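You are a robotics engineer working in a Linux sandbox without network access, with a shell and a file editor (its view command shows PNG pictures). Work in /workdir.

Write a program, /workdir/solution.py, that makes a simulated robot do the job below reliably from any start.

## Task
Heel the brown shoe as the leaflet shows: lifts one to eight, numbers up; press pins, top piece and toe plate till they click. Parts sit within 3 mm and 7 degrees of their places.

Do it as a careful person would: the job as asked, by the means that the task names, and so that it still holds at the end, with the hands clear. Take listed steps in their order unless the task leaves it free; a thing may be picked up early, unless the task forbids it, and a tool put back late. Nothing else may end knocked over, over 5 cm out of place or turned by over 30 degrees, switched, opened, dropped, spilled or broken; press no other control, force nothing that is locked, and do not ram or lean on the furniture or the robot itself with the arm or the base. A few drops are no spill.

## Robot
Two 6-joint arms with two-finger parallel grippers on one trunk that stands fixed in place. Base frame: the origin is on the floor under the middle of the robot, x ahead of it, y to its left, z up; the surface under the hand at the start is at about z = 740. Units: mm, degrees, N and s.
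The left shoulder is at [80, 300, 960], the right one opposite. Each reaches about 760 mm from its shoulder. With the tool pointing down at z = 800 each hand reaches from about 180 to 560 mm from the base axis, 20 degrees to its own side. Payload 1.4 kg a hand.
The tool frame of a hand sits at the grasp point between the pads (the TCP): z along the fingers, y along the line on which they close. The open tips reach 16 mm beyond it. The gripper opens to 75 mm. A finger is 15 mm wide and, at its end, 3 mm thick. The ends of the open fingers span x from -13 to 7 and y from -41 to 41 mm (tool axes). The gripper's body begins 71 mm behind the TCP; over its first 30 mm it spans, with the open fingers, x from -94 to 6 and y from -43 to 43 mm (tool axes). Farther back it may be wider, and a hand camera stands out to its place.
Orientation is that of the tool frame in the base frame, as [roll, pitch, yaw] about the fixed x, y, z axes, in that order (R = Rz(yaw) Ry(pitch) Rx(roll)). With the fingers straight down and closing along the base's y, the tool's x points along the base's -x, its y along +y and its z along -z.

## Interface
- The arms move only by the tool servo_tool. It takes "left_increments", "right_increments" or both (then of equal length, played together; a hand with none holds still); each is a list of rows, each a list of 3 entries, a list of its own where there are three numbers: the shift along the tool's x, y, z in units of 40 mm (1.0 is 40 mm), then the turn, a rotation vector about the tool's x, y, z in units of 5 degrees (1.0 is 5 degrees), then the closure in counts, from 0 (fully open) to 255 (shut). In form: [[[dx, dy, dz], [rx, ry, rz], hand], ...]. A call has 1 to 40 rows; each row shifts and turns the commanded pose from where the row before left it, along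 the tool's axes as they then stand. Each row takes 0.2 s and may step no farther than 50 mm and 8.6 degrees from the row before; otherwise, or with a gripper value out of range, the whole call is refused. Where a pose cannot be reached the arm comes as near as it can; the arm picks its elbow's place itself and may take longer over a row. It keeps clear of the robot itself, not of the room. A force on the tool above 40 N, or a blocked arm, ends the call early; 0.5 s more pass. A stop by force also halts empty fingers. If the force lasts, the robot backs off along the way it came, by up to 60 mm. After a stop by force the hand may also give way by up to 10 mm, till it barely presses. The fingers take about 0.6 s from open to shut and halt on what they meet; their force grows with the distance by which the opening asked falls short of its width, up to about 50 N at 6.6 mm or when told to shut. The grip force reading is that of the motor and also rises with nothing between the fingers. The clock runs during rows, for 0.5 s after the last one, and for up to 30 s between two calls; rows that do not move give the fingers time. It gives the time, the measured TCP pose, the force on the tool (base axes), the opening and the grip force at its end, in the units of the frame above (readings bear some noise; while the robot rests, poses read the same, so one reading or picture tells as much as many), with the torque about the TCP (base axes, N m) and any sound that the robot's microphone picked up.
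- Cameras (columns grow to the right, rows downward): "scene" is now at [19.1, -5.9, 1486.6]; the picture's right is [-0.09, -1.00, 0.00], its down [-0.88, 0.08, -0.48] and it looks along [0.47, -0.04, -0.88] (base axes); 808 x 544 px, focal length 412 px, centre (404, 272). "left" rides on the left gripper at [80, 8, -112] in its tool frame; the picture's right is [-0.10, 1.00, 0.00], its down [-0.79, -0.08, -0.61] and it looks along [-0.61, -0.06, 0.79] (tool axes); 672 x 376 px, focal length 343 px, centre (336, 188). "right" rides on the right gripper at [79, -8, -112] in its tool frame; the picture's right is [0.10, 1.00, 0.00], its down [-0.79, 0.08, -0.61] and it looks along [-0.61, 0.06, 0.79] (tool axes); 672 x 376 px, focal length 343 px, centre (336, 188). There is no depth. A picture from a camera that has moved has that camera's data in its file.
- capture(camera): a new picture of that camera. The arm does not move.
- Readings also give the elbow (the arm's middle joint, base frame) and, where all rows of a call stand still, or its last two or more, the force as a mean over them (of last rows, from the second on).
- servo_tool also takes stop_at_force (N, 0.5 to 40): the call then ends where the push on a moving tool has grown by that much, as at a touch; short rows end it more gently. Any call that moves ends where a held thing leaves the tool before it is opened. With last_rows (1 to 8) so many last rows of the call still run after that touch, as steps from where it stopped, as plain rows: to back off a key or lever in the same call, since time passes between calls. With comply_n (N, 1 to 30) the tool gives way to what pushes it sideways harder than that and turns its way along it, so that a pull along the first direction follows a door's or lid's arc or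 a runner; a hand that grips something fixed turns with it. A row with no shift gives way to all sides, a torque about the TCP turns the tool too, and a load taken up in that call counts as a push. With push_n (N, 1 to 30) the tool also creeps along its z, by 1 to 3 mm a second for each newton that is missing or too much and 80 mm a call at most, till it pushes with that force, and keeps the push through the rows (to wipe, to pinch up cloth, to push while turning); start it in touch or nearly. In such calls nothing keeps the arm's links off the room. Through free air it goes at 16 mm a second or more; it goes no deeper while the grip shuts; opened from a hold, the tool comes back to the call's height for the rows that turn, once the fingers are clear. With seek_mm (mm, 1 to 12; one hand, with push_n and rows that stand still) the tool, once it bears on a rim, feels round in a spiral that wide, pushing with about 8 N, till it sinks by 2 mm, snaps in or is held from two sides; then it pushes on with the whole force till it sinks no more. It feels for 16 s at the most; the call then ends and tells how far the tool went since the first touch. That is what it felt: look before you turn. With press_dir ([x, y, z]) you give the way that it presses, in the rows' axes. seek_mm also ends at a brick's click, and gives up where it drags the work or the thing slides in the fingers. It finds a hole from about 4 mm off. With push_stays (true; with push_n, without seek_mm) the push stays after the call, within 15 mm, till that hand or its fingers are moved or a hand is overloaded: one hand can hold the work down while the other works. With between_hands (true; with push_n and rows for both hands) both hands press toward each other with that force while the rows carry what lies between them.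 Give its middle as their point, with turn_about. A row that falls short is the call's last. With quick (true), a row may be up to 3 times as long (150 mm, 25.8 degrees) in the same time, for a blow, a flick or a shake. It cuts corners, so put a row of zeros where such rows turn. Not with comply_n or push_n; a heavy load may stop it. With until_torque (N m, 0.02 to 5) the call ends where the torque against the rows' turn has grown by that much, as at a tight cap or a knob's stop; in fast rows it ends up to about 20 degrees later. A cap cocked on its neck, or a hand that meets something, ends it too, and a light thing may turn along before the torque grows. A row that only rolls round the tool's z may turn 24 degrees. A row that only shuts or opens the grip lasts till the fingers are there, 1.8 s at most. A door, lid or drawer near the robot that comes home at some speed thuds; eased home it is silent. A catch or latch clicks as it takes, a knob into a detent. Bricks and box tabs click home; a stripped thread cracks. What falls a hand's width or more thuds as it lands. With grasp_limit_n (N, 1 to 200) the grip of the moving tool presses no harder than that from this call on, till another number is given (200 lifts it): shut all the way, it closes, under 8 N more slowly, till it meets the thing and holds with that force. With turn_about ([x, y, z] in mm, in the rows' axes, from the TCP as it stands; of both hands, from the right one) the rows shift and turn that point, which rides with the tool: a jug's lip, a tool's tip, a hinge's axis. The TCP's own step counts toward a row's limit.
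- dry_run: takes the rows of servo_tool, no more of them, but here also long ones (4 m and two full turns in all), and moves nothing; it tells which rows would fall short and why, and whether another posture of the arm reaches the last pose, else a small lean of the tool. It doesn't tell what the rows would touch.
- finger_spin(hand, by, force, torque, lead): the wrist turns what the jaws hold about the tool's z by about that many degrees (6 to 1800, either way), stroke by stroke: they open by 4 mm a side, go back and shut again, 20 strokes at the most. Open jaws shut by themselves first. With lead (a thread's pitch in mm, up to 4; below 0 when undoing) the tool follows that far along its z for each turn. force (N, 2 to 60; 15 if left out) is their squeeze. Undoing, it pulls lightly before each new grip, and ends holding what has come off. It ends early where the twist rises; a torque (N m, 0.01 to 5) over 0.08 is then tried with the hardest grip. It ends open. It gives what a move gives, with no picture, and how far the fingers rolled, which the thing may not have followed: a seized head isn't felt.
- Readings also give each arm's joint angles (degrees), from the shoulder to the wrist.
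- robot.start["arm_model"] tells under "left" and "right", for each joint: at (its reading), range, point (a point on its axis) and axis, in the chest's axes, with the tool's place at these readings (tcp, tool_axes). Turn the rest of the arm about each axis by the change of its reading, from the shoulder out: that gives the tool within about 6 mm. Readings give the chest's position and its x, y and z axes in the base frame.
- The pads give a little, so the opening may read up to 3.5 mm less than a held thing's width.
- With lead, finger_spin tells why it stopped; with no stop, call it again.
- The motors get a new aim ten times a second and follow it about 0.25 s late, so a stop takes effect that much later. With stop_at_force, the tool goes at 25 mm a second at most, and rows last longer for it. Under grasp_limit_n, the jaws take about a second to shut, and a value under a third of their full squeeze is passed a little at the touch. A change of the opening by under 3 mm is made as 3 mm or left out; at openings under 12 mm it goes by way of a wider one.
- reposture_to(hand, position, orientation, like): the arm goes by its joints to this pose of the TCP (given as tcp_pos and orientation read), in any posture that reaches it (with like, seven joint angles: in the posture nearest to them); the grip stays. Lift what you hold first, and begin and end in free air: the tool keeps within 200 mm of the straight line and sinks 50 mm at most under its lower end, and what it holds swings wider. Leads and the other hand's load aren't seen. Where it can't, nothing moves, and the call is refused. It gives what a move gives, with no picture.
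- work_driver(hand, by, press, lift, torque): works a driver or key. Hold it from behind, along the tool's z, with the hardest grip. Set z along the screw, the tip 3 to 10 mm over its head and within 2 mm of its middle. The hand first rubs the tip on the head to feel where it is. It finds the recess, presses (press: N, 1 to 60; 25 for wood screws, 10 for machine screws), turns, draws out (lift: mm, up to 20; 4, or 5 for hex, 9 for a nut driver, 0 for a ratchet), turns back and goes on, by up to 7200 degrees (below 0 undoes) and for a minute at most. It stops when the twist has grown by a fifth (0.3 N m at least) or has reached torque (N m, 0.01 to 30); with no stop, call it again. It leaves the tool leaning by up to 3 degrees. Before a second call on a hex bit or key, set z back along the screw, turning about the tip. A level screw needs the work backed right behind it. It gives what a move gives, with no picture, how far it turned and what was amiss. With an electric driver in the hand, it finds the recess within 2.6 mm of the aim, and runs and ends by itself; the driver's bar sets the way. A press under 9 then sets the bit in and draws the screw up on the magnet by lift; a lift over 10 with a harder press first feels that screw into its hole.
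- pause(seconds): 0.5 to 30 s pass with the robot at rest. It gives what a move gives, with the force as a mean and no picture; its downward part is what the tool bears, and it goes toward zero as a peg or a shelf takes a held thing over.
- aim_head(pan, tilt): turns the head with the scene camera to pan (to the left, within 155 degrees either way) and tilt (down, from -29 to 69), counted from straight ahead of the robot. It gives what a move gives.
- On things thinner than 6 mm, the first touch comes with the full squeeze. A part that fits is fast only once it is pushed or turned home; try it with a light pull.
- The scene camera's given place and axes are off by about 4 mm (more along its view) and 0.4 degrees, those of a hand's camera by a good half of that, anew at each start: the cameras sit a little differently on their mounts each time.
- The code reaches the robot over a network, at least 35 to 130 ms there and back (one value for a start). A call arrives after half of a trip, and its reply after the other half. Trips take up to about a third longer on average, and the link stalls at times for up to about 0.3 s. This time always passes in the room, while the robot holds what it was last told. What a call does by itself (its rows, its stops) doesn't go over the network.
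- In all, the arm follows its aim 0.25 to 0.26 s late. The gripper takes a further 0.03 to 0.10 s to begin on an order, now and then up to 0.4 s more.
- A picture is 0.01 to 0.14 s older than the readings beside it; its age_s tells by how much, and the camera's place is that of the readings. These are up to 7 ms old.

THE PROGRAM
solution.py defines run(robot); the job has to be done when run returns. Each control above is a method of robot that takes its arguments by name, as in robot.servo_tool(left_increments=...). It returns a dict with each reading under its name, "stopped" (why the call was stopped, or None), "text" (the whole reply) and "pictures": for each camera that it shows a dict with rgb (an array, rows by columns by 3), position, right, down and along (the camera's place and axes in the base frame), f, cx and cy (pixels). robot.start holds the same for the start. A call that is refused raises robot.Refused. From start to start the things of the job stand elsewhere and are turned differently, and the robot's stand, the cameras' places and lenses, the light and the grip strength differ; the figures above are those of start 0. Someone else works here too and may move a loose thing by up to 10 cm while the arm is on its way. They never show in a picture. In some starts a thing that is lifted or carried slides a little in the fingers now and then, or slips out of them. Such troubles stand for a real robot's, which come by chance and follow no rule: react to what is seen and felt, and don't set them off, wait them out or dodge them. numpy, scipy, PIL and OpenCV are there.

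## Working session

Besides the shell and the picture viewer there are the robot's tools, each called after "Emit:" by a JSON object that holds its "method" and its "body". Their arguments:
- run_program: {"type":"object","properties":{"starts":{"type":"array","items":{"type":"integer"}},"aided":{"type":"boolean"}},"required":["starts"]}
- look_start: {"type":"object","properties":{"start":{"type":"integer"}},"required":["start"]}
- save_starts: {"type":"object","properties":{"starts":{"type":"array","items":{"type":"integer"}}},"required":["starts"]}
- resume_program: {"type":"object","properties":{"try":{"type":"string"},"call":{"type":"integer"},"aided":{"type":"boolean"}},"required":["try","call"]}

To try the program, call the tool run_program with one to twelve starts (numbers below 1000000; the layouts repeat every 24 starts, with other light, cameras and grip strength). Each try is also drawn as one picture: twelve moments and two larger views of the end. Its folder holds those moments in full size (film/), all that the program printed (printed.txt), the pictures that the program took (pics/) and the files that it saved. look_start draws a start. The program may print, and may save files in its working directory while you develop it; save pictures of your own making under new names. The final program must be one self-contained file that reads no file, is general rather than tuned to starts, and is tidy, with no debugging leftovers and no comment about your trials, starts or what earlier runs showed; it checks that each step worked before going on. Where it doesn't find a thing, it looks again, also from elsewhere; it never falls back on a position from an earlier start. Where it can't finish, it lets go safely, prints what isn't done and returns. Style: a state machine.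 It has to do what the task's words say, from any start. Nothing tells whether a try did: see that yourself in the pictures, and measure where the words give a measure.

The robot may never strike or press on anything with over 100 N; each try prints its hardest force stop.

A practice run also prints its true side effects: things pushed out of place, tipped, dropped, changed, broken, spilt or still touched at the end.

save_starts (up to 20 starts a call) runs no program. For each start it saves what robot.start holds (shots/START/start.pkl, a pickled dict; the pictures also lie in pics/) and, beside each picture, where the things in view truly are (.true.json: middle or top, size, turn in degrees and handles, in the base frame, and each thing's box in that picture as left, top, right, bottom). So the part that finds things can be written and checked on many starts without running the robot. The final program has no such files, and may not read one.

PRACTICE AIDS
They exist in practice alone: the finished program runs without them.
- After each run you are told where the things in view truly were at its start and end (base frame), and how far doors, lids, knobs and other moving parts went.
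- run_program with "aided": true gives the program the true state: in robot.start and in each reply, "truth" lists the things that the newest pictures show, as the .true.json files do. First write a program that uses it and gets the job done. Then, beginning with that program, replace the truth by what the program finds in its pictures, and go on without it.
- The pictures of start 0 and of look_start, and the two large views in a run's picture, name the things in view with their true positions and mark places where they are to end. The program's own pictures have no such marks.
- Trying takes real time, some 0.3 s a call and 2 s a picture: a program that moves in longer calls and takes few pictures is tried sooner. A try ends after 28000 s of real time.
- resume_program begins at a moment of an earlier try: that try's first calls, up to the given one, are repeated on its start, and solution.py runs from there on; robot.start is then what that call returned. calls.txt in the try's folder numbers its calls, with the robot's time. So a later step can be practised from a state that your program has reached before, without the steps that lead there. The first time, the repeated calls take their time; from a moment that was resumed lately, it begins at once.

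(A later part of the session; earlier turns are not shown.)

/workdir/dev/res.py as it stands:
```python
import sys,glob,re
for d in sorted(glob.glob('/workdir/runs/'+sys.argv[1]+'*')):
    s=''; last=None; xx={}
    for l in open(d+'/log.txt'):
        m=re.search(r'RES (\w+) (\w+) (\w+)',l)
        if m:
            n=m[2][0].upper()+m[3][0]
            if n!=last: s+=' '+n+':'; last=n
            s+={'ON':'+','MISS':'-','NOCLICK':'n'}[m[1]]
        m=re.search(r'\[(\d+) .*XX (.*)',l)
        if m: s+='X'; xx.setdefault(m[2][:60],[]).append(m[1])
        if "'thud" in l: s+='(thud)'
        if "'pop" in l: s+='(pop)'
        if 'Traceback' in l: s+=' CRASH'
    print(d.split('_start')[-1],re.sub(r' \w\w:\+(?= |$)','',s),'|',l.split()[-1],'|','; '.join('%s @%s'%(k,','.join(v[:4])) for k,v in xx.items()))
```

Emit:
{"method": "run_program", "body": {"starts": [52,56,60,62,66,37,39,40,41,44,45,47], "aided": true}}

```text
start 52: the program ran to its end; ended at 659 s after 400 calls; force stops 0; side effects: none; picture: runs/025_start52/film.png
truly, at the start (base frame, mm): number one heel lift middle [590.0, 305.0, 760.0], turned -90.0 degrees; number two heel lift middle [475.0, -281.0, 760.0], turned -90.0 degrees; number three heel lift middle [475.0, 197.0, 760.0], turned -90.0 degrees; number four heel lift middle [590.0, -389.0, 760.0], turned -90.0 degrees; number five heel lift middle [590.0, 195.0, 760.0], turned -90.0 degrees; number six heel lift middle [475.0, 298.0, 760.0], turned -90.0 degrees; number seven heel lift middle [475.0, -393.0, 760.0], turned -90.0 degrees; number eight heel lift middle [590.0, -289.0, 760.0], turned -90.0 degrees; heel pin middle [395.0, -65.0, 775.0], turned -90.0 degrees; heel pin middle [395.0, -110.0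, 775.0], turned -90.0 degrees; rubber top piece middle [395.0, 30.0, 762.0], turned -90.0 degrees; toe plate middle [394.0, -197.0, 757.0], turned -90.0 degrees; brown lasted shoe middle [550.0, -75.0, 828.0], turned -90.0 degrees; heel building board middle [505.0, -45.0, 752.0], turned -90.0 degrees; blue sock middle [756.0, -469.0, 743.0], its own corners (two of the hem, then the upper outer ends) [[697.0, -611.0, 745.0], [827.0, -479.0, 744.0], [772.0, -305.0, 745.0], [714.0, -327.0, 748.0]], the middle of its top edge [743.0, -489.0, 743.0], 100% lying open; red flannel middle [769.0, 506.0, 758.0], its own corners [[713.0, 558.0, 741.0], [744.0, 451.0, 741.0], [875.0, 431.0, 741.0], [824.0, 617.0, 741.0]], 35% lying open
truly, at the end (base frame, mm): number one heel lift middle [551.0, 28.0, 874.0], turned -90.0 degrees; number two heel lift middle [551.0, 27.0, 879.0], turned -90.0 degrees; number three heel lift middle [550.0, 25.0, 883.0], turned -90.0 degrees; number four heel lift middle [550.0, 24.0, 887.0], turned -90.0 degrees; number five heel lift middle [551.0, 22.0, 892.0], turned -90.0 degrees; number six heel lift middle [551.0, 21.0, 896.0], turned -90.0 degrees; number seven heel lift middle [550.0, 21.0, 901.0], turned -90.0 degrees; number eight heel lift middle [550.0, 19.0, 905.0], turned -90.0 degrees; rubber top piece middle [550.0, 18.0, 913.0], turned -91.0 degrees; toe plate middle [553.0, -201.0, 908.0], turned -90.0 degrees; brown lasted shoe middle [550.0, -75.0, 828.0], turned -90.0 degrees; heel building board middle [505.0, -45.0, 752.0], turned -90.0 degrees

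start 56: the program ran to its end; ended at 687 s after 398 calls; force stops 0; side effects: none; picture: runs/025_start56/film.png
truly, at the start (base frame, mm): number one heel lift middle [490.0, 405.0, 760.0], turned -90.0 degrees; number two heel lift middle [375.0, -181.0, 760.0], turned -90.0 degrees; number three heel lift middle [375.0, 297.0, 760.0], turned -90.0 degrees; number four heel lift middle [490.0, -289.0, 760.0], turned -90.0 degrees; number five heel lift middle [490.0, 295.0, 760.0], turned -90.0 degrees; number six heel lift middle [375.0, 398.0, 760.0], turned -90.0 degrees; number seven heel lift middle [375.0, -293.0, 760.0], turned -90.0 degrees; number eight heel lift middle [490.0, -189.0, 760.0], turned -90.0 degrees; rubber top piece middle [295.0, 130.0, 762.0], turned -90.0 degrees; toe plate middle [294.0, -97.0, 757.0], turned -90.0 degrees; brown lasted shoe middle [450.0, 25.0, 828.0], turned -90.0 degrees; heel building board middle [405.0, 55.0, 752.0], turned -90.0 degrees; blue sock middle [656.0, -369.0, 743.0], its own corners (two of the hem, then the upper outer ends) [[597.0, -511.0, 745.0], [727.0, -379.0, 744.0], [672.0, -205.0, 745.0], [614.0, -227.0, 748.0]], the middle of its top edge [643.0, -389.0, 743.0], 100% lying open; yellow duster middle [733.0, 409.0, 756.0], its own corners [[834.0, 457.0, 741.0], [808.0, 344.0, 741.0], [743.0, 309.0, 771.0], [621.0, 414.0, 741.0]], 36% lying open; blue sock middle [761.0, -369.0, 743.0], its own corners (two of the hem, then the upper outer ends) [[702.0, -512.0, 744.0], [832.0, -379.0, 744.0], [777.0, -205.0, 745.0], [719.0, -227.0, 748.0]], the middle of its top edge [748.0, -389.0, 743.0], 100% lying open; heel leaflet middle [720.0, 34.0, 873.0], turned -92.0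 degrees
truly, at the end (base frame, mm): number one heel lift middle [450.0, 128.0, 874.0], turned -90.0 degrees; number two heel lift middle [450.0, 127.0, 879.0], turned -91.0 degrees; number three heel lift middle [450.0, 126.0, 883.0], turned -91.0 degrees; number four heel lift middle [449.0, 125.0, 888.0], turned -91.0 degrees; number five heel lift middle [450.0, 124.0, 892.0], turned -91.0 degrees; number six heel lift middle [449.0, 122.0, 897.0], turned -91.0 degrees; number seven heel lift middle [252.0, 10.0, 756.0], turned -18.0 degrees; number eight heel lift middle [490.0, -189.0, 760.0], turned -90.0 degrees; heel pin middle [450.0, 127.0, 887.0], turned -62.0 degrees; rubber top piece middle [295.0, 130.0, 762.0], turned -90.0 degrees; toe plate middle [294.0, -97.0, 757.0], turned -90.0 degrees; brown lasted shoe middle [450.0, 25.0, 828.0], turned -90.0 degrees; heel building board middle [405.0, 55.0, 752.0], turned -90.0 degrees; blue sock middle [656.0, -369.0, 743.0], its own corners (two of the hem, then the upper outer ends) [[597.0, -511.0, 745.0], [727.0, -379.0, 744.0], [672.0, -205.0, 745.0], [614.0, -227.0, 748.0]], the middle of its top edge [643.0, -389.0, 743.0], 100% lying open
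Stopped: the hand does not come to rest in its place. Not done: lift 7, lift 8, top piece, toe plate.

start 60: the program ran to its end; ended at 735 s after 469 calls; force stops 0; side effects: none; picture: runs/025_start60/film.png
truly, at the start (base frame, mm): number one heel lift middle [540.0, 355.0, 760.0], turned -90.0 degrees; number two heel lift middle [425.0, -231.0, 760.0], turned -90.0 degrees; number three heel lift middle [425.0, 247.0, 760.0], turned -90.0 degrees; number four heel lift middle [540.0, -339.0, 760.0], turned -90.0 degrees; number five heel lift middle [540.0, 245.0, 760.0], turned -90.0 degrees; number six heel lift middle [425.0, 348.0, 760.0], turned -90.0 degrees; number seven heel lift middle [425.0, -343.0, 760.0], turned -90.0 degrees; number eight heel lift middle [540.0, -239.0, 760.0], turned -90.0 degrees; rubber top piece middle [345.0, 80.0, 762.0], turned -90.0 degrees; toe plate middle [344.0, -147.0, 757.0], turned -90.0 degrees; brown lasted shoe middle [500.0, -25.0, 828.0], turned -90.0 degrees; heel building board middle [455.0, 5.0, 752.0], turned -90.0 degrees; blue sock middle [706.0, -419.0, 743.0], its own corners (two of the hem, then the upper outer ends) [[647.0, -561.0, 745.0], [777.0, -429.0, 744.0], [722.0, -255.0, 745.0], [664.0, -277.0, 748.0]], the middle of its top edge [693.0, -439.0, 743.0], 100% lying open; yellow duster middle [783.0, 359.0, 756.0], its own corners [[884.0, 407.0, 741.0], [858.0, 294.0, 741.0], [793.0, 259.0, 771.0], [671.0, 364.0, 741.0]], 36% lying open; red flannel middle [719.0, 556.0, 758.0], its own corners [[663.0, 608.0, 741.0], [694.0, 501.0, 741.0], [825.0, 481.0, 741.0], [774.0, 667.0, 741.0]], 35% lying open
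truly, at the end (base frame, mm): number one heel lift middle [500.0, 78.0, 874.0], turned -90.0 degrees; number two heel lift middle [500.0, 77.0, 879.0], turned -90.0 degrees; number three heel lift middle [500.0, 75.0, 883.0], turned -90.0 degrees; number four heel lift middle [500.0, 74.0, 887.0], turned -90.0 degrees; number five heel lift middle [500.0, 73.0, 892.0], turned -91.0 degrees; number six heel lift middle [500.0, 72.0, 896.0], turned -91.0 degrees; number seven heel lift middle [500.0, 71.0, 901.0], turned -91.0 degrees; number eight heel lift middle [500.0, 70.0, 905.0], turned -91.0 degrees; rubber top piece middle [500.0, 68.0, 913.0], turned -91.0 degrees; toe plate middle [503.0, -151.0, 908.0], turned -90.0 degrees; brown lasted shoe middle [500.0, -25.0, 828.0], turned -90.0 degrees; heel building board middle [455.0, 5.0, 752.0], turned -90.0 degrees

start 62: the program ran to its end; ended at 505 s after 317 calls; force stops 0; side effects: none; picture: runs/025_start62/film.png
truly, at the start (base frame, mm): number one heel lift middle [540.0, 305.0, 760.0], turned -90.0 degrees; number two heel lift middle [425.0, -281.0, 760.0], turned -90.0 degrees; number three heel lift middle [425.0, 197.0, 760.0], turned -90.0 degrees; number four heel lift middle [540.0, -389.0, 760.0], turned -90.0 degrees; number five heel lift middle [540.0, 195.0, 760.0], turned -90.0 degrees; number six heel lift middle [425.0, 298.0, 760.0], turned -90.0 degrees; number seven heel lift middle [425.0, -393.0, 760.0], turned -90.0 degrees; number eight heel lift middle [540.0, -289.0, 760.0], turned -90.0 degrees; heel pin middle [345.0, -110.0, 775.0], turned -90.0 degrees; rubber top piece middle [345.0, 30.0, 762.0], turned -90.0 degrees; toe plate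 middle [344.0, -197.0, 757.0], turned -90.0 degrees; brown lasted shoe middle [500.0, -75.0, 828.0], turned -90.0 degrees; heel building board middle [455.0, -45.0, 752.0], turned -90.0 degrees; blue sock middle [706.0, -469.0, 743.0], its own corners (two of the hem, then the upper outer ends) [[647.0, -611.0, 745.0], [777.0, -479.0, 744.0], [722.0, -305.0, 745.0], [664.0, -327.0, 748.0]], the middle of its top edge [693.0, -489.0, 743.0], 100% lying open; red flannel middle [719.0, 506.0, 758.0], its own corners [[663.0, 558.0, 741.0], [694.0, 451.0, 741.0], [825.0, 431.0, 741.0], [774.0, 617.0, 741.0]], 35% lying open; yellow duster middle [783.0, 309.0, 756.0], its own corners [[884.0, 357.0, 741.0], [858.0, 244.0, 741.0], [793.0, 209.0, 771.0], [671.0, 314.0, 741.0]], 36% lying open
truly, at the end (base frame, mm): number one heel lift middle [501.0, 28.0, 874.0], turned -91.0 degrees; number two heel lift middle [501.0, 27.0, 879.0], turned -91.0 degrees; number three heel lift middle [501.0, 26.0, 883.0], turned -91.0 degrees; number four heel lift middle [501.0, 24.0, 887.0], turned -91.0 degrees; number five heel lift middle [501.0, 23.0, 892.0], turned -91.0 degrees; number six heel lift middle [501.0, 22.0, 896.0], turned -91.0 degrees; number seven heel lift middle [501.0, 21.0, 901.0], turned -91.0 degrees; number eight heel lift middle [501.0, 19.0, 905.0], turned -91.0 degrees; rubber top piece middle [500.0, 18.0, 913.0], turned -91.0 degrees; toe plate middle [503.0, -201.0, 908.0], turned -90.0 degrees; brown lasted shoe middle [500.0, -75.0, 828.0], turned -90.0 degrees; heel building board middle [455.0, -45.0, 752.0], turned -90.0 degrees

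start 66: the program ran to its end; ended at 646 s after 406 calls; force stops 0; side effects: none; picture: runs/025_start66/film.png
truly, at the start (base frame, mm): number one heel lift middle [490.0, 405.0, 760.0], turned -90.0 degrees; number two heel lift middle [375.0, -181.0, 760.0], turned -90.0 degrees; number three heel lift middle [375.0, 297.0, 760.0], turned -90.0 degrees; number four heel lift middle [490.0, -289.0, 760.0], turned -90.0 degrees; number five heel lift middle [490.0, 295.0, 760.0], turned -90.0 degrees; number six heel lift middle [375.0, 398.0, 760.0], turned -90.0 degrees; number seven heel lift middle [375.0, -293.0, 760.0], turned -90.0 degrees; number eight heel lift middle [490.0, -189.0, 760.0], turned -90.0 degrees; rubber top piece middle [295.0, 130.0, 762.0], turned -90.0 degrees; green box left lid wing middle [432.0, 308.0, 621.0], turned to 0.0 degrees (shut 90.0, open 0.0); brown lasted shoe middle [450.0, 25.0, 828.0], turned -90.0 degrees; heel building board middle [405.0, 55.0, 752.0], turned -90.0 degrees; blue sock middle [656.0, -369.0, 743.0], its own corners (two of the hem, then the upper outer ends) [[597.0, -511.0, 745.0], [727.0, -379.0, 744.0], [672.0, -205.0, 745.0], [614.0, -227.0, 748.0]], the middle of its top edge [643.0, -389.0, 743.0], 100% lying open; yellow duster middle [733.0, 409.0, 756.0], its own corners [[834.0, 457.0, 741.0], [808.0, 344.0, 741.0], [743.0, 309.0, 771.0], [621.0, 414.0, 741.0]], 36% lying open; left-foot cork footbed middle [505.0, -282.0, 514.0], turned 90.0 degrees; right-foot sandal sole middle [505.0, 260.0, 524.0], turned 90.0 degrees
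truly, at the end (base frame, mm): number one heel lift middle [450.0, 128.0, 874.0], turned -90.0 degrees; number two heel lift middle [450.0, 127.0, 879.0], turned -90.0 degrees; number three heel lift middle [450.0, 126.0, 883.0], turned -90.0 degrees; number four heel lift middle [450.0, 124.0, 887.0], turned -90.0 degrees; number five heel lift middle [450.0, 123.0, 892.0], turned -90.0 degrees; number six heel lift middle [451.0, 122.0, 896.0], turned -90.0 degrees; number seven heel lift middle [450.0, 121.0, 901.0], turned -90.0 degrees; number eight heel lift middle [450.0, 119.0, 905.0], turned -91.0 degrees; rubber top piece middle [450.0, 118.0, 913.0], turned -91.0 degrees; toe plate middle [453.0, -101.0, 908.0], turned -90.0 degrees; brown lasted shoe middle [450.0, 25.0, 828.0], turned -90.0 degrees; green box left lid wing middle [432.0, 308.0, 621.0], turned to 0.0 degrees (shut 90.0, open 0.0); heel building board middle [405.0, 55.0, 752.0], turned -90.0 degrees; blue sock middle [656.0, -369.0, 743.0], its own corners (two of the hem, then the upper outer ends) [[597.0, -511.0, 745.0], [727.0, -379.0, 744.0], [672.0, -205.0, 745.0], [614.0, -227.0, 748.0]], the middle of its top edge [643.0, -389.0, 743.0], 100% lying open
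truly, parts that move: green box left lid wing turns from 90 (shut) to 0 (open) degrees: 0 at the start, 0 to 0 on the way, 0 at the end

start 37: the program ran to its end; ended at 613 s after 387 calls; force stops 0; side effects: none; picture: runs/025_start37/film.png
truly, at the start (base frame, mm): number one heel lift middle [540.0, 355.0, 760.0], turned -90.0 degrees; number two heel lift middle [425.0, -231.0, 760.0], turned -90.0 degrees; number three heel lift middle [425.0, 247.0, 760.0], turned -90.0 degrees; number four heel lift middle [540.0, -339.0, 760.0], turned -90.0 degrees; number five heel lift middle [540.0, 245.0, 760.0], turned -90.0 degrees; number six heel lift middle [425.0, 348.0, 760.0], turned -90.0 degrees; number seven heel lift middle [425.0, -343.0, 760.0], turned -90.0 degrees; number eight heel lift middle [540.0, -239.0, 760.0], turned -90.0 degrees; rubber top piece middle [345.0, 80.0, 762.0], turned -90.0 degrees; toe plate middle [344.0, -147.0, 757.0], turned -90.0 degrees; green box left lid wing middle [482.0, 258.0, 621.0], turned to 0.0 degrees (shut 90.0, open 0.0); brown lasted shoe middle [500.0, -25.0, 828.0], turned -90.0 degrees; heel building board middle [455.0, 5.0, 752.0], turned -90.0 degrees; blue sock middle [706.0, -419.0, 743.0], its own corners (two of the hem, then the upper outer ends) [[647.0, -561.0, 745.0], [777.0, -429.0, 744.0], [722.0, -255.0, 745.0], [664.0, -277.0, 748.0]], the middle of its top edge [693.0, -439.0, 743.0], 100% lying open; left-foot cork footbed middle [555.0, -332.0, 514.0], turned 90.0 degrees; right-foot cork footbed middle [555.0, 342.0, 514.0], turned 90.0 degrees
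truly, at the end (base frame, mm): number one heel lift middle [500.0, 78.0, 874.0], turned -90.0 degrees; number two heel lift middle [500.0, 77.0, 879.0], turned -90.0 degrees; number three heel lift middle [500.0, 76.0, 883.0], turned -90.0 degrees; number four heel lift middle [500.0, 75.0, 887.0], turned -90.0 degrees; number five heel lift middle [500.0, 73.0, 892.0], turned -89.0 degrees; number six heel lift middle [500.0, 72.0, 896.0], turned -90.0 degrees; number seven heel lift middle [501.0, 71.0, 901.0], turned -90.0 degrees; number eight heel lift middle [501.0, 70.0, 905.0], turned -91.0 degrees; rubber top piece middle [500.0, 68.0, 913.0], turned -91.0 degrees; toe plate middle [503.0, -151.0, 908.0], turned -90.0 degrees; brown lasted shoe middle [500.0, -25.0, 828.0], turned -90.0 degrees; green box left lid wing middle [482.0, 258.0, 621.0], turned to 0.0 degrees (shut 90.0, open 0.0); heel building board middle [455.0, 5.0, 752.0], turned -90.0 degrees; yellow right-foot shoe last middle [90.0, -698.0, 1074.0], turned 99.0 degrees
truly, parts that move: green box left lid wing turns from 90 (shut) to 0 (open) degrees: 0 at the start, 0 to 0 on the way, 0 at the end

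start 39: the program ran to its end; ended at 782 s after 476 calls; force stops 0; side effects: none; picture: runs/025_start39/film.png
truly, at the start (base frame, mm): number one heel lift middle [590.0, 405.0, 760.0], turned -90.0 degrees; number two heel lift middle [475.0, -181.0, 760.0], turned -90.0 degrees; number three heel lift middle [475.0, 297.0, 760.0], turned -90.0 degrees; number four heel lift middle [590.0, -289.0, 760.0], turned -90.0 degrees; number five heel lift middle [590.0, 295.0, 760.0], turned -90.0 degrees; number six heel lift middle [475.0, 398.0, 760.0], turned -90.0 degrees; number seven heel lift middle [475.0, -293.0, 760.0], turned -90.0 degrees; number eight heel lift middle [590.0, -189.0, 760.0], turned -90.0 degrees; rubber top piece middle [395.0, 130.0, 762.0], turned -90.0 degrees; toe plate middle [394.0, -97.0, 757.0], turned -90.0 degrees; green box left lid wing middle [532.0, 308.0, 621.0], turned to 0.0 degrees (shut 90.0, open 0.0); heel building board middle [505.0, 55.0, 752.0], turned -90.0 degrees; brown lasted shoe middle [550.0, 25.0, 828.0], turned -90.0 degrees; blue sock middle [756.0, -369.0, 743.0], its own corners (two of the hem, then the upper outer ends) [[697.0, -511.0, 745.0], [827.0, -379.0, 744.0], [772.0, -205.0, 745.0], [714.0, -227.0, 748.0]], the middle of its top edge [743.0, -389.0, 743.0], 100% lying open; box lid middle [310.0, -648.0, 668.0], turned -90.0 degrees; left-foot cork footbed middle [605.0, -282.0, 514.0], turned 90.0 degrees
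truly, at the end (base frame, mm): number one heel lift middle [551.0, 128.0, 874.0], turned -90.0 degrees; number two heel lift middle [551.0, 126.0, 879.0], turned -90.0 degrees; number three heel lift middle [551.0, 125.0, 883.0], turned -90.0 degrees; number four heel lift middle [551.0, 123.0, 887.0], turned -91.0 degrees; number five heel lift middle [551.0, 122.0, 892.0], turned -90.0 degrees; number six heel lift middle [551.0, 121.0, 896.0], turned -91.0 degrees; number seven heel lift middle [551.0, 119.0, 901.0], turned -91.0 degrees; number eight heel lift middle [551.0, 118.0, 905.0], turned -91.0 degrees; rubber top piece middle [550.0, 118.0, 913.0], turned -90.0 degrees; toe plate middle [553.0, -101.0, 908.0], turned -90.0 degrees; brown lasted shoe middle [550.0, 25.0, 828.0], turned -90.0 degrees; heel building board middle [505.0, 55.0, 752.0], turned -90.0 degrees; green box left lid wing middle [532.0, 308.0, 621.0], turned to 0.0 degrees (shut 90.0, open 0.0)
truly, parts that move: green box left lid wing turns from 90 (shut) to 0 (open) degrees: 0 at the start, 0 to 0 on the way, 0 at the end

start 40: the program ran to its end; ended at 721 s after 433 calls; force stops 0; side effects: none; picture: runs/025_start40/film.png
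truly, at the start (base frame, mm): number one heel lift middle [590.0, 405.0, 760.0], turned -90.0 degrees; number two heel lift middle [475.0, -181.0, 760.0], turned -90.0 degrees; number three heel lift middle [475.0, 297.0, 760.0], turned -90.0 degrees; number four heel lift middle [590.0, -289.0, 760.0], turned -90.0 degrees; number five heel lift middle [590.0, 295.0, 760.0], turned -90.0 degrees; number six heel lift middle [475.0, 398.0, 760.0], turned -90.0 degrees; number seven heel lift middle [475.0, -293.0, 760.0], turned -90.0 degrees; number eight heel lift middle [590.0, -189.0, 760.0], turned -90.0 degrees; rubber top piece middle [395.0, 130.0, 762.0], turned -90.0 degrees; toe plate middle [394.0, -97.0, 757.0], turned -90.0 degrees; green box left lid wing middle [532.0, 308.0, 621.0], turned to 0.0 degrees (shut 90.0, open 0.0); heel building board middle [505.0, 55.0, 752.0], turned -90.0 degrees; brown lasted shoe middle [550.0, 25.0, 828.0], turned -90.0 degrees; blue sock middle [756.0, -369.0, 743.0], its own corners (two of the hem, then the upper outer ends) [[697.0, -511.0, 745.0], [827.0, -379.0, 744.0], [772.0, -205.0, 745.0], [714.0, -227.0, 748.0]], the middle of its top edge [743.0, -389.0, 743.0], 100% lying open; box lid middle [310.0, -648.0, 668.0], turned -90.0 degrees; left-foot cork footbed middle [605.0, -282.0, 514.0], turned 90.0 degrees
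truly, at the end (base frame, mm): number one heel lift middle [550.0, 127.0, 874.0], turned -90.0 degrees; number two heel lift middle [551.0, 127.0, 879.0], turned -90.0 degrees; number three heel lift middle [550.0, 125.0, 883.0], turned -90.0 degrees; number four heel lift middle [550.0, 124.0, 887.0], turned -90.0 degrees; number five heel lift middle [550.0, 122.0, 892.0], turned -90.0 degrees; number six heel lift middle [550.0, 121.0, 896.0], turned -90.0 degrees; number seven heel lift middle [550.0, 120.0, 901.0], turned -90.0 degrees; number eight heel lift middle [549.0, 119.0, 905.0], turned -90.0 degrees; rubber top piece middle [550.0, 118.0, 913.0], turned -90.0 degrees; toe plate middle [553.0, -101.0, 908.0], turned -90.0 degrees; heel building board middle [505.0, 55.0, 752.0], turned -90.0 degrees; brown lasted shoe middle [550.0, 25.0, 828.0], turned -90.0 degrees; green box left lid wing middle [532.0, 308.0, 621.0], turned to 0.0 degrees (shut 90.0, open 0.0); yellow right-foot shoe last middle [140.0, -648.0, 1074.0], turned 99.0 degrees
truly, parts that move: green box left lid wing turns from 90 (shut) to 0 (open) degrees: 0 at the start, 0 to 0 on the way, 0 at the end

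start 41: the program ran to its end; ended at 705 s after 427 calls; force stops 0; side effects: none; picture: runs/025_start41/film.png
truly, at the start (base frame, mm): number one heel lift middle [590.0, 355.0, 760.0], turned -90.0 degrees; number two heel lift middle [475.0, -231.0, 760.0], turned -90.0 degrees; number three heel lift middle [475.0, 247.0, 760.0], turned -90.0 degrees; number four heel lift middle [590.0, -339.0, 760.0], turned -90.0 degrees; number five heel lift middle [590.0, 245.0, 760.0], turned -90.0 degrees; number six heel lift middle [475.0, 348.0, 760.0], turned -90.0 degrees; number seven heel lift middle [475.0, -343.0, 760.0], turned -90.0 degrees; number eight heel lift middle [590.0, -239.0, 760.0], turned -90.0 degrees; rubber top piece middle [395.0, 80.0, 762.0], turned -90.0 degrees; toe plate middle [394.0, -147.0, 757.0], turned -90.0 degrees; brown lasted shoe middle [550.0, -25.0, 828.0], turned -90.0 degrees; heel building board middle [505.0, 5.0, 752.0], turned -90.0 degrees; blue sock middle [756.0, -419.0, 743.0], its own corners (two of the hem, then the upper outer ends) [[697.0, -561.0, 745.0], [827.0, -429.0, 744.0], [772.0, -255.0, 745.0], [714.0, -277.0, 748.0]], the middle of its top edge [743.0, -439.0, 743.0], 100% lying open
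truly, at the end (base frame, mm): number one heel lift middle [551.0, 78.0, 874.0], turned -91.0 degrees; number two heel lift middle [551.0, 77.0, 879.0], turned -91.0 degrees; number three heel lift middle [551.0, 75.0, 883.0], turned -90.0 degrees; number four heel lift middle [550.0, 75.0, 887.0], turned -90.0 degrees; number five heel lift middle [550.0, 73.0, 892.0], turned -90.0 degrees; number six heel lift middle [551.0, 72.0, 896.0], turned -90.0 degrees; number seven heel lift middle [551.0, 70.0, 901.0], turned -90.0 degrees; number eight heel lift middle [551.0, 70.0, 905.0], turned -90.0 degrees; rubber top piece middle [550.0, 68.0, 913.0], turned -90.0 degrees; toe plate middle [553.0, -151.0, 908.0], turned -90.0 degrees; brown lasted shoe middle [550.0, -25.0, 828.0], turned -90.0 degrees; heel building board middle [505.0, 5.0, 752.0], turned -90.0 degrees

start 44: the program ran to its end; ended at 795 s after 500 calls; force stops 0; side effects: none; picture: runs/025_start44/film.png
truly, at the start (base frame, mm): number one heel lift middle [590.0, 355.0, 760.0], turned -90.0 degrees; number two heel lift middle [475.0, -231.0, 760.0], turned -90.0 degrees; number three heel lift middle [475.0, 247.0, 760.0], turned -90.0 degrees; number four heel lift middle [590.0, -339.0, 760.0], turned -90.0 degrees; number five heel lift middle [590.0, 245.0, 760.0], turned -90.0 degrees; number six heel lift middle [475.0, 348.0, 760.0], turned -90.0 degrees; number seven heel lift middle [475.0, -343.0, 760.0], turned -90.0 degrees; number eight heel lift middle [590.0, -239.0, 760.0], turned -90.0 degrees; heel pin middle [395.0, -60.0, 775.0], turned -90.0 degrees; rubber top piece middle [395.0, 80.0, 762.0], turned -90.0 degrees; toe plate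 middle [394.0, -147.0, 757.0], turned -90.0 degrees; brown lasted shoe middle [550.0, -25.0, 828.0], turned -90.0 degrees; heel building board middle [505.0, 5.0, 752.0], turned -90.0 degrees; blue sock middle [756.0, -419.0, 743.0], its own corners (two of the hem, then the upper outer ends) [[697.0, -561.0, 745.0], [827.0, -429.0, 744.0], [772.0, -255.0, 745.0], [714.0, -277.0, 748.0]], the middle of its top edge [743.0, -439.0, 743.0], 100% lying open
truly, at the end (base frame, mm): number one heel lift middle [551.0, 78.0, 874.0], turned -91.0 degrees; number two heel lift middle [551.0, 77.0, 879.0], turned -91.0 degrees; number three heel lift middle [551.0, 76.0, 883.0], turned -91.0 degrees; number four heel lift middle [550.0, 75.0, 887.0], turned -90.0 degrees; number five heel lift middle [550.0, 73.0, 892.0], turned -90.0 degrees; number six heel lift middle [551.0, 72.0, 896.0], turned -90.0 degrees; number seven heel lift middle [550.0, 71.0, 901.0], turned -89.0 degrees; number eight heel lift middle [550.0, 70.0, 905.0], turned -90.0 degrees; rubber top piece middle [550.0, 68.0, 913.0], turned -90.0 degrees; toe plate middle [553.0, -151.0, 908.0], turned -90.0 degrees; brown lasted shoe middle [550.0, -25.0, 828.0], turned -90.0 degrees; heel building board middle [505.0, 5.0, 752.0], turned -90.0 degrees

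start 45: the program ran to its end; ended at 649 s after 382 calls; force stops 0; side effects: none; picture: runs/025_start45/film.png
truly, at the start (base frame, mm): number one heel lift middle [540.0, 305.0, 760.0], turned -90.0 degrees; number two heel lift middle [425.0, -281.0, 760.0], turned -90.0 degrees; number three heel lift middle [425.0, 197.0, 760.0], turned -90.0 degrees; number four heel lift middle [540.0, -389.0, 760.0], turned -90.0 degrees; number five heel lift middle [540.0, 195.0, 760.0], turned -90.0 degrees; number six heel lift middle [425.0, 298.0, 760.0], turned -90.0 degrees; number seven heel lift middle [425.0, -393.0, 760.0], turned -90.0 degrees; number eight heel lift middle [540.0, -289.0, 760.0], turned -90.0 degrees; heel pin middle [345.0, -110.0, 775.0], turned -90.0 degrees; rubber top piece middle [345.0, 30.0, 762.0], turned -90.0 degrees; toe plate middle [344.0, -197.0, 757.0], turned -90.0 degrees; brown lasted shoe middle [500.0, -75.0, 828.0], turned -90.0 degrees; heel building board middle [455.0, -45.0, 752.0], turned -90.0 degrees; blue sock middle [706.0, -469.0, 743.0], its own corners (two of the hem, then the upper outer ends) [[647.0, -611.0, 745.0], [777.0, -479.0, 744.0], [722.0, -305.0, 745.0], [664.0, -327.0, 748.0]], the middle of its top edge [693.0, -489.0, 743.0], 100% lying open; yellow duster middle [783.0, 309.0, 756.0], its own corners [[884.0, 357.0, 741.0], [858.0, 244.0, 741.0], [793.0, 209.0, 771.0], [671.0, 314.0, 741.0]], 36% lying open; heel leaflet middle [774.0, -73.0, 873.0], turned -92.0 degrees
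truly, at the end (base frame, mm): number one heel lift middle [501.0, 28.0, 874.0], turned -91.0 degrees; number two heel lift middle [501.0, 26.0, 879.0], turned -91.0 degrees; number three heel lift middle [501.0, 26.0, 883.0], turned -91.0 degrees; number four heel lift middle [501.0, 25.0, 887.0], turned -91.0 degrees; number five heel lift middle [501.0, 23.0, 892.0], turned -91.0 degrees; number six heel lift middle [501.0, 22.0, 896.0], turned -91.0 degrees; number seven heel lift middle [501.0, 20.0, 901.0], turned -91.0 degrees; number eight heel lift middle [501.0, 19.0, 905.0], turned -91.0 degrees; rubber top piece middle [500.0, 18.0, 913.0], turned -91.0 degrees; toe plate middle [503.0, -201.0, 908.0], turned -90.0 degrees; brown lasted shoe middle [500.0, -75.0, 828.0], turned -90.0 degrees; heel building board middle [455.0, -45.0, 752.0], turned -90.0 degrees

start 47: the program ran to its end; ended at 560 s after 370 calls; force stops 0; side effects: none; picture: runs/025_start47/film.png
truly, at the start (base frame, mm): number one heel lift middle [540.0, 255.0, 760.0], turned -90.0 degrees; number two heel lift middle [425.0, -331.0, 760.0], turned -90.0 degrees; number three heel lift middle [425.0, 147.0, 760.0], turned -90.0 degrees; number four heel lift middle [540.0, -439.0, 760.0], turned -90.0 degrees; number five heel lift middle [540.0, 145.0, 760.0], turned -90.0 degrees; number six heel lift middle [425.0, 248.0, 760.0], turned -90.0 degrees; number seven heel lift middle [425.0, -443.0, 760.0], turned -90.0 degrees; number eight heel lift middle [540.0, -339.0, 760.0], turned -90.0 degrees; heel pin middle [345.0, -115.0, 775.0], turned -90.0 degrees; heel pin middle [345.0, -160.0, 775.0], turned -90.0 degrees; toe plate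 middle [344.0, -247.0, 757.0], turned -90.0 degrees; brown lasted shoe middle [500.0, -125.0, 828.0], turned -90.0 degrees; heel building board middle [455.0, -95.0, 752.0], turned -90.0 degrees; red flannel middle [719.0, 456.0, 758.0], its own corners [[663.0, 508.0, 741.0], [694.0, 401.0, 741.0], [825.0, 381.0, 741.0], [774.0, 567.0, 741.0]], 35% lying open; heel leaflet middle [750.0, -130.0, 873.0], turned -95.0 degrees; blue sock middle [706.0, -519.0, 743.0], its own corners (two of the hem, then the upper outer ends) [[647.0, -661.0, 745.0], [777.0, -529.0, 744.0], [722.0, -355.0, 745.0], [664.0, -377.0, 748.0]], the middle of its top edge [693.0, -539.0, 743.0], 100% lying open
truly, at the end (base frame, mm): number one heel lift middle [500.0, -22.0, 874.0], turned -90.0 degrees; number two heel lift middle [501.0, -23.0, 879.0], turned -90.0 degrees; number three heel lift middle [500.0, -24.0, 883.0], turned -90.0 degrees; number four heel lift middle [501.0, -26.0, 887.0], turned -90.0 degrees; number five heel lift middle [501.0, -27.0, 892.0], turned -90.0 degrees; number six heel lift middle [501.0, -29.0, 896.0], turned -90.0 degrees; number seven heel lift middle [501.0, -29.0, 901.0], turned -90.0 degrees; number eight heel lift middle [501.0, -30.0, 905.0], turned -90.0 degrees; heel pin middle [500.0, -45.0, 887.0], turned -92.0 degrees; heel pin middle [500.0, -23.0, 887.0], turned -80.0 degrees; rubber top piece middle [500.0, -32.0, 913.0], turned -91.0 degrees; toe plate middle [503.0, -251.0, 908.0], turned -90.0 degrees; brown lasted shoe middle [500.0, -125.0, 828.0], turned -90.0 degrees; heel building board middle [455.0, -95.0, 752.0], turned -90.0 degrees
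```

```bash
cd /workdir; mkdir -p bak/src_025; cp src/* bak/src_025/; python dev/res.py 025; grep -n "lift 7\|XX" runs/025_start56/log.txt | grep -v "est-true" | cut -c1-200 | head -50
```

```text
37  Tp:+XX+ | 1407 | reach toe plate the toe plate is out of reach @339,344
39  L4:-+ Tp:+n+n+n++ | 1911 | 
40  L1:-+ Tp:++ | 1591 | 
41  L3:-+ Tp:++ | 1619 | 
44  P1:+n+ Tp:++X--+ | 1991 | check toe plate the toe plate lies beside its place @437
45  Tp:++ | 1467 | 
47  L1:--+ Tp:+--+ | 1307 | 
52  L3:-+ Tp:+--X+ | 1437 | offer toe plate the arm was stopped @358
56  L2:-+ L6:+XXXX | 1355 | offer lift 7 the arm was stopped @298; reach lift 7 the lift 7 is not where it was expected @308; reach lift 7 the hand does not come to rest in its place @360,394
60  L1:----X-+ L3:+X Tp:+--+ | 1698 | offer lift 1 the lift 1 does not go on @129; offer lift 4 the arm was stopped @220
62  Tp:++ | 1165 | 
66  Tp:+--+ | 1498 | 
9:[1 4] found lift 7 [ 380.92 -295.88  761.52] 91.4
409:[270 450] == REACH lift 7 
410:[270 450] plan lift 7 right tilt 4 yaw -0 z 762.3 to block [  1.  33. 113.  32.  91.   0.] [49. 43. 92. 44. 93. 48.]
421:[278 467] == OFFER lift 7 
431:[286 481] == REACH lift 7 
432:[286 481] plan lift 7 left tilt 10 yaw -0 z 769.6 to shoe [ 49.  35. 106.  33.  98.  52.] [24. 37. 69. 65. 95. 27.]
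444:[297 502] == OFFER lift 7 
446:[298 504] XX offer lift 7 the arm was stopped
447:[298 504] == RECOVER lift 7 the arm was stopped
451:[304 510] found lift 7 [255.03   9.47 764.31] 162.2
452:[304 510] == REACH lift 7 
453:[304 510] plan lift 7 right tilt 4 yaw 72 z 764.3 to block [ 59.  40.  99.  39.  89. -14.] [49. 43. 92. 44. 93. 48.]
457:[308 521] follow lift 7 False ['0.48/1.00 [-0.9  2.  -4.2  0.1  0.   1.7]', '0.49/1.00 [-0.9  2.  -4.3  0.1 -0.1  1.7]']
458:[308 521] XX reach lift 7 the lift 7 is not where it was expected
459:[308 521] == RECOVER lift 7 the lift 7 is not where it was expected
477:[329 555] found lift 7 [256.18   9.86 759.75] 163.4
478:[329 555] == REACH lift 7 
479:[329 555] plan lift 7 right tilt 25 yaw 73 z 759.8 to block [ 68.  34. 115.  16. 110. -12.] [50. 41. 95. 41. 96. 49.]
518:[360 617] XX reach lift 7 the hand does not come to rest in its place
519:[360 617] == RECOVER lift 7 the hand does not come to rest in its place
521:[363 620] == REACH lift 7 
522:[363 620] plan lift 7 right tilt 26 yaw 73 z 761.1 to block [ 68.  31. 120.  11. 108. -12.] [51. 39. 98. 37. 98. 50.]
541:[378 650] follow lift 7 True ['0.94/0.96 [ 1.   0.8  0.6  0.1 -0.  -0.7]']
562:[394 681] XX reach lift 7 the hand does not come to rest in its place
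563:[394 681] == RECOVER lift 7 the hand does not come to rest in its place
565:[397 684] == LEAVE lift 7 
```

```bash
cd /workdir; sed -n '431,460p;477,520p' runs/025_start56/log.txt | cut -c1-220
```

```text
[286 481] == REACH lift 7 
[286 481] plan lift 7 left tilt 10 yaw -0 z 769.6 to shoe [ 49.  35. 106.  33.  98.  52.] [24. 37. 69. 65. 95. 27.]
[289 491]   settle [0, 1, 2, 3, 4, 5] [ 49.  32. 104.  37.  98.  52.] dq [-0.03  0.14 -0.29  0.1  -0.12 -0.03] dp [ 0.58 -0.93  0.24]
[290 491] look l ~block:0.94/0.35 L7:0.88/1.00[-1.9 -2.6  1.5 -0.4  0.1 -0.7] ~top piece:0.70/1.00 toe plate:0.87/1.00
[290 491]   est-true lift 6[ 1.  -0.1 -1.8] lift 7[-0.5 -0.6  0.6] true [([298.0, 13.0, 767.0], -90.0, 0)]
[291 494]   settle [2, 3, 4, 5] [ 49.  34. 105.  34.  99.  51.] dq [-0.03  0.22  0.04  0.01  0.02 -0.16] dp [-0.43  0.97 -1.52]
[292 496]   settle [3, 4, 5] [ 49.  33. 105.  33.  99.  51.] dq [ 0.13 -0.06  0.05 -0.01  0.16 -0.1 ] dp [-0.4  -0.1   0.16]
[293 496] look l ~block:0.83/0.46 L7:0.87/1.00[-0.2  0.4  0.6 -0.1  0.  -0.1] toe plate:0.87/1.00 ~top piece:0.56/0.76
[293 496]   est-true lift 6[ 1.1 -0.1 -1.8] lift 7[-0.6 -0.7  0.6] true [([298.0, 13.0, 767.0], -90.0, 0)]
[293 496] lined up [-0.69 -0.75  0.12  0.1  -0.29  0.2 ] 5.3
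[296 500] swing -10.3 missing 1.6 [ 3.4   0.65 -0.65] [-1.1  1.7  6.5]
[297 502] grip 53.5 [ 2.98  0.35 -0.65]
[297 502] opening 53.5
[297 502] == OFFER lift 7 
[298 504] !! servo_tool {'stopped': 'stopped in row 6 (left hand): the held thing left the tool; the commanded pose is now the measured one'}
[298 504] XX offer lift 7 the arm was stopped
[298 504] == RECOVER lift 7 the arm was stopped
[301 507] swing 12.0 missing 0.5  [ 0.1  0.1 -3.5]
[304 510] look l ~block:0.71/1.00 top piece:1.00/1.00 toe plate:0.93/1.00 shoe:1.00/0.19[ 1.  -0.5  0.1 -0.   0.   0.1]
[304 510]   est-true lift 6[ 1.5  0.7 -1.8] true []
[304 510] found lift 7 [255.03   9.47 764.31] 162.2
[304 510] == REACH lift 7 
[304 510] plan lift 7 right tilt 4 yaw 72 z 764.3 to block [ 59.  40.  99.  39.  89. -14.] [49. 43. 92. 44. 93. 48.]
[307 521]   settle [0, 1, 2, 3, 4, 5] [ 59.  38.  96.  43.  90. -14.] dq [-0.45  0.63 -0.83  0.32  0.2  -0.2 ] dp [ 4.21  0.07 -0.9 ]
[308 521] look r block:0.85/0.90 ~L7:0.32/1.00[ 0.   0.2 -0.4  0.   0.1  0.3] ~top piece:0.78/0.63
[308 521]   est-true lift 6[ 1.6  0.6 -1.9] lift 7[-0.9  0.8  6.2] true [([252.0, 10.0, 756.0], -17.0, 22)]
[308 521] follow lift 7 False ['0.48/1.00 [-0.9  2.  -4.2  0.1  0.   1.7]', '0.49/1.00 [-0.9  2.  -4.3  0.1 -0.1  1.7]']
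[308 521] XX reach lift 7 the lift 7 is not where it was expected
[308 521] == RECOVER lift 7 the lift 7 is not where it was expected
[311 524] swing 12.0 missing -0.9  [ 0.3  1.9 -2.6]
[329 555] found lift 7 [256.18   9.86 759.75] 163.4
[329 555] == REACH lift 7 
[329 555] plan lift 7 right tilt 25 yaw 73 z 759.8 to block [ 68.  34. 115.  16. 110. -12.] [50. 41. 95. 41. 96. 49.]
[331 563]   settle [0, 1, 2, 3, 4, 5] [ 68.  31. 114.  21. 110. -12.] dq [-0.53  0.62 -0.59 -0.12  0.06 -0.35] dp [ 4.26  0.56 -1.39]
[332 563] look r block:0.98/0.73 L7:1.00/0.96[ 0.6  1.6  2.7 -0.4 -0.9 -0.8] top piece:0.89/0.89
[332 563]   est-true lift 6[ 2.1 -0.6 -2. ] lift 7[0.9 0.4 0.8] pin 2[ 1.4 -0.2 -1.5] true [([252.0, 10.0, 756.0], -17.0, 22)]
[333 566]   settle [2, 3, 4, 5] [ 67.  31. 115.  17. 109. -11.] dq [-0.34  0.1  -0.58 -0.01  0.22 -0.53] dp [4.21 2.01 1.87]
[334 568]   settle [0, 2, 3, 4, 5] [ 67.  31. 116.  16. 109. -12.] dq [-0.68  0.07 -0.36 -0.18 -0.06 -0.48] dp [5.07 0.46 1.  ]
[335 570]   settle [0, 2, 3, 4, 5] [ 68.  31. 116.  16. 110. -12.] dq [-0.53  0.1  -0.42 -0.38  0.2  -0.46] dp [5.28 1.75 1.45]
[336 570] look r block:0.96/0.70 L7:0.97/0.96[ 0.3  0.7  0.7 -0.2 -0.3 -0.1] top piece:0.83/1.00
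[336 570]   est-true lift 6[ 2.1 -0.8 -2. ] lift 7[0.8 0.1 1. ] pin 2[ 1.4 -0.4 -1.5] true [([252.0, 10.0, 756.0], -17.0, 22)]
[337 573]   settle [3, 4, 5] [ 67.  32. 115.  17. 108. -11.] dq [-0.46  0.09 -0.23 -0.28  0.05 -0.6 ] dp [4.   0.54 0.61]
[338 576]   settle [0, 2, 3, 4, 5] [ 67.  32. 115.  17. 109. -11.] dq [-0.73  0.05 -0.66 -0.03  0.05 -0.51] dp [6.22 1.57 2.29]
[339 578]   settle [0, 2, 3, 4, 5] [ 67.  32. 115.  17. 109. -11.] dq [-0.73  0.12 -0.66 -0.08  0.04 -0.54] dp [6.21 1.58 1.87]
[340 578] look r block:0.97/0.72 L7:0.94/0.96[ 0.2  0.4  0.6 -0.1 -0.3 -0. ] top piece:0.87/0.98
[340 578]   est-true lift 6[ 2.2 -0.9 -2. ] lift 7[ 0.8 -0.1  1.2] pin 2[ 1.5 -0.5 -1.5] true [([252.0, 10.0, 756.0], -17.0, 22)]
[341 581]   settle [0, 2, 3, 4, 5] [ 67.  32. 114.  18. 109. -11.] dq [-0.62 -0.05 -0.66  0.19 -0.01 -0.53] dp [5.27 1.48 2.73]
[342 583]   settle [0, 2, 3, 4, 5] [ 68.  32. 115.  17. 109. -12.] dq [-0.59  0.07 -0.33 -0.27  0.07 -0.7 ] dp [5.09 0.71 1.13]
[343 586]   settle [0, 2, 3, 4, 5] [ 68.  32. 114.  18. 109. -11.] dq [-0.59  0.27 -1.04  0.25  0.12 -0.41] dp [5.88 2.78 2.27]
[344 586] look r block:0.97/0.71 L7:0.96/0.97[ 0.2  0.4  0.5 -0.  -0.2  0. ] top piece:0.81/1.00
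[344 586]   est-true lift 6[ 2.3 -1.  -2. ] lift 7[ 0.8 -0.3  1.3] pin 2[ 1.6 -0.6 -1.5] true [([252.0, 10.0, 756.0], -17.0, 22)]
[345 589]   settle [2, 3, 4, 5] [ 67.  31. 115.  17. 108. -12.] dq [-0.48  0.24 -0.75  0.2   0.03 -0.59] dp [4.56 1.62 1.38]
[346 591]   settle [0, 2, 3, 4, 5] [ 67.  31. 115.  17. 109. -12.] dq [-0.62  0.09 -0.61  0.1  -0.03 -0.52] dp [5.05 1.15 1.71]
[347 594]   settle [0, 2, 3, 4, 5] [ 67.  32. 115.  17. 109. -12.] dq [-0.77  0.05 -0.29 -0.32  0.05 -0.51] dp [5.86 0.13 1.05]
[348 594] look r block:0.97/0.70 L7:0.96/0.96[ 0.2  0.2  0.2 -0.  -0.1 -0. ] top piece:0.81/0.90
[348 594]   est-true lift 6[ 2.3 -1.1 -2. ] lift 7[ 0.8 -0.5  1.4] pin 2[ 1.6 -0.7 -1.5] true [([252.0, 10.0, 756.0], -17.0, 22)]
[349 596]   settle [0, 2, 3, 4, 5] [ 67.  32. 115.  17. 109. -11.] dq [-0.62  0.02 -0.21 -0.21  0.08 -0.44] dp [ 4.74 -0.18  0.92]
[350 599]   settle [0, 2, 3, 4, 5] [ 67.  32. 115.  18. 109. -11.] dq [-0.56  0.06 -0.83  0.24  0.17 -0.4 ] dp [5.56 2.11 2.84]
[351 601]   settle [0, 2, 3, 4, 5] [ 67.  32. 115.  17. 109. -11.] dq [-0.59 -0.02 -0.51 -0.2   0.13 -0.45] dp [5.52 1.88 2.29]
[352 601] look r block:0.97/0.70 L7:0.96/0.97[ 0.3  0.2  0.1 -0.  -0.1  0. ] top piece:0.84/1.00
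[352 601]   est-true lift 6[ 2.4 -1.2 -2. ] lift 7[ 0.8 -0.7  1.5] pin 2[ 1.7 -0.8 -1.5] true [([252.0, 10.0, 756.0], -17.0, 22)]
[353 604]   settle [0, 2, 3, 4, 5] [ 67.  32. 115.  17. 109. -11.] dq [-0.59  0.06 -0.61  0.02  0.07 -0.5 ] dp [5.26 1.52 2.06]
[354 606]   settle [0, 2, 3, 4, 5] [ 67.  32. 115.  18. 109. -11.] dq [-0.64  0.1  -0.57  0.01  0.12 -0.38] dp [5.46 1.   1.68]
[355 609]   settle [0, 2, 3, 4, 5] [ 68.  32. 114.  18. 109. -11.] dq [-0.52 -0.04 -0.67 -0.22  0.24 -0.39] dp [5.85 3.17 3.1 ]
[356 609] look r block:0.98/0.72 L7:0.97/0.98[ 0.2  0.3  0.3 -0.1 -0.1  0. ] top piece:0.83/1.00
[356 609]   est-true lift 6[ 2.4 -1.3 -2. ] lift 7[ 0.8 -0.8  1.6] pin 2[ 1.7 -0.9 -1.5] true [([252.0, 10.0, 756.0], -17.0, 22)]
[357 612]   settle [3, 4, 5] [ 67.  32. 114.  19. 108. -11.] dq [-0.32  0.14 -0.42 -0.11  0.21 -0.36] dp [3.62 1.32 1.01]
[358 614]   settle [0, 2, 3, 4, 5] [ 67.  32. 114.  18. 109. -11.] dq [-0.62 -0.01 -0.62  0.03  0.03 -0.47] dp [5.39 1.69 2.45]
[359 617]   settle [0, 2, 3, 4, 5] [ 67.  32. 114.  18. 109. -11.] dq [-0.65  0.02 -0.56 -0.    0.09 -0.6 ] dp [5.68 1.09 2.15]
[360 617] look r block:0.97/0.71 L7:0.96/0.96[ 0.2  0.2  0.2 -0.  -0.1 -0. ] top piece:0.82/0.89
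[360 617]   est-true lift 6[ 2.5 -1.4 -2. ] lift 7[ 0.9 -1.   1.7] pin 2[ 1.8 -1.  -1.5] true [([252.0, 10.0, 756.0], -17.0, 22)]
[360 617] XX reach lift 7 the hand does not come to rest in its place
[360 617] == RECOVER lift 7 the hand does not come to rest in its place
[363 620] swing 12.0 missing -0.4 [-14.41 -17.44  17.63] [ 0.7 -0.4 -2.1]
```

```bash
cd /workdir; grep -n '!!' runs/025_start*/log.txt | grep -v "snap\|click" | cut -c1-260 | head -30
```

```text
runs/025_start52/log.txt:544:[358 602] !! servo_tool {'stopped': 'stopped in row 2 (right hand): the held thing left the tool; the commanded pose is now the measured one'}
runs/025_start56/log.txt:445:[298 504] !! servo_tool {'stopped': 'stopped in row 6 (left hand): the held thing left the tool; the commanded pose is now the measured one'}
runs/025_start60/log.txt:346:[220 342] !! servo_tool {'stopped': 'stopped in row 16 (right hand): the held thing left the tool; the commanded pose is now the measured one'}
```

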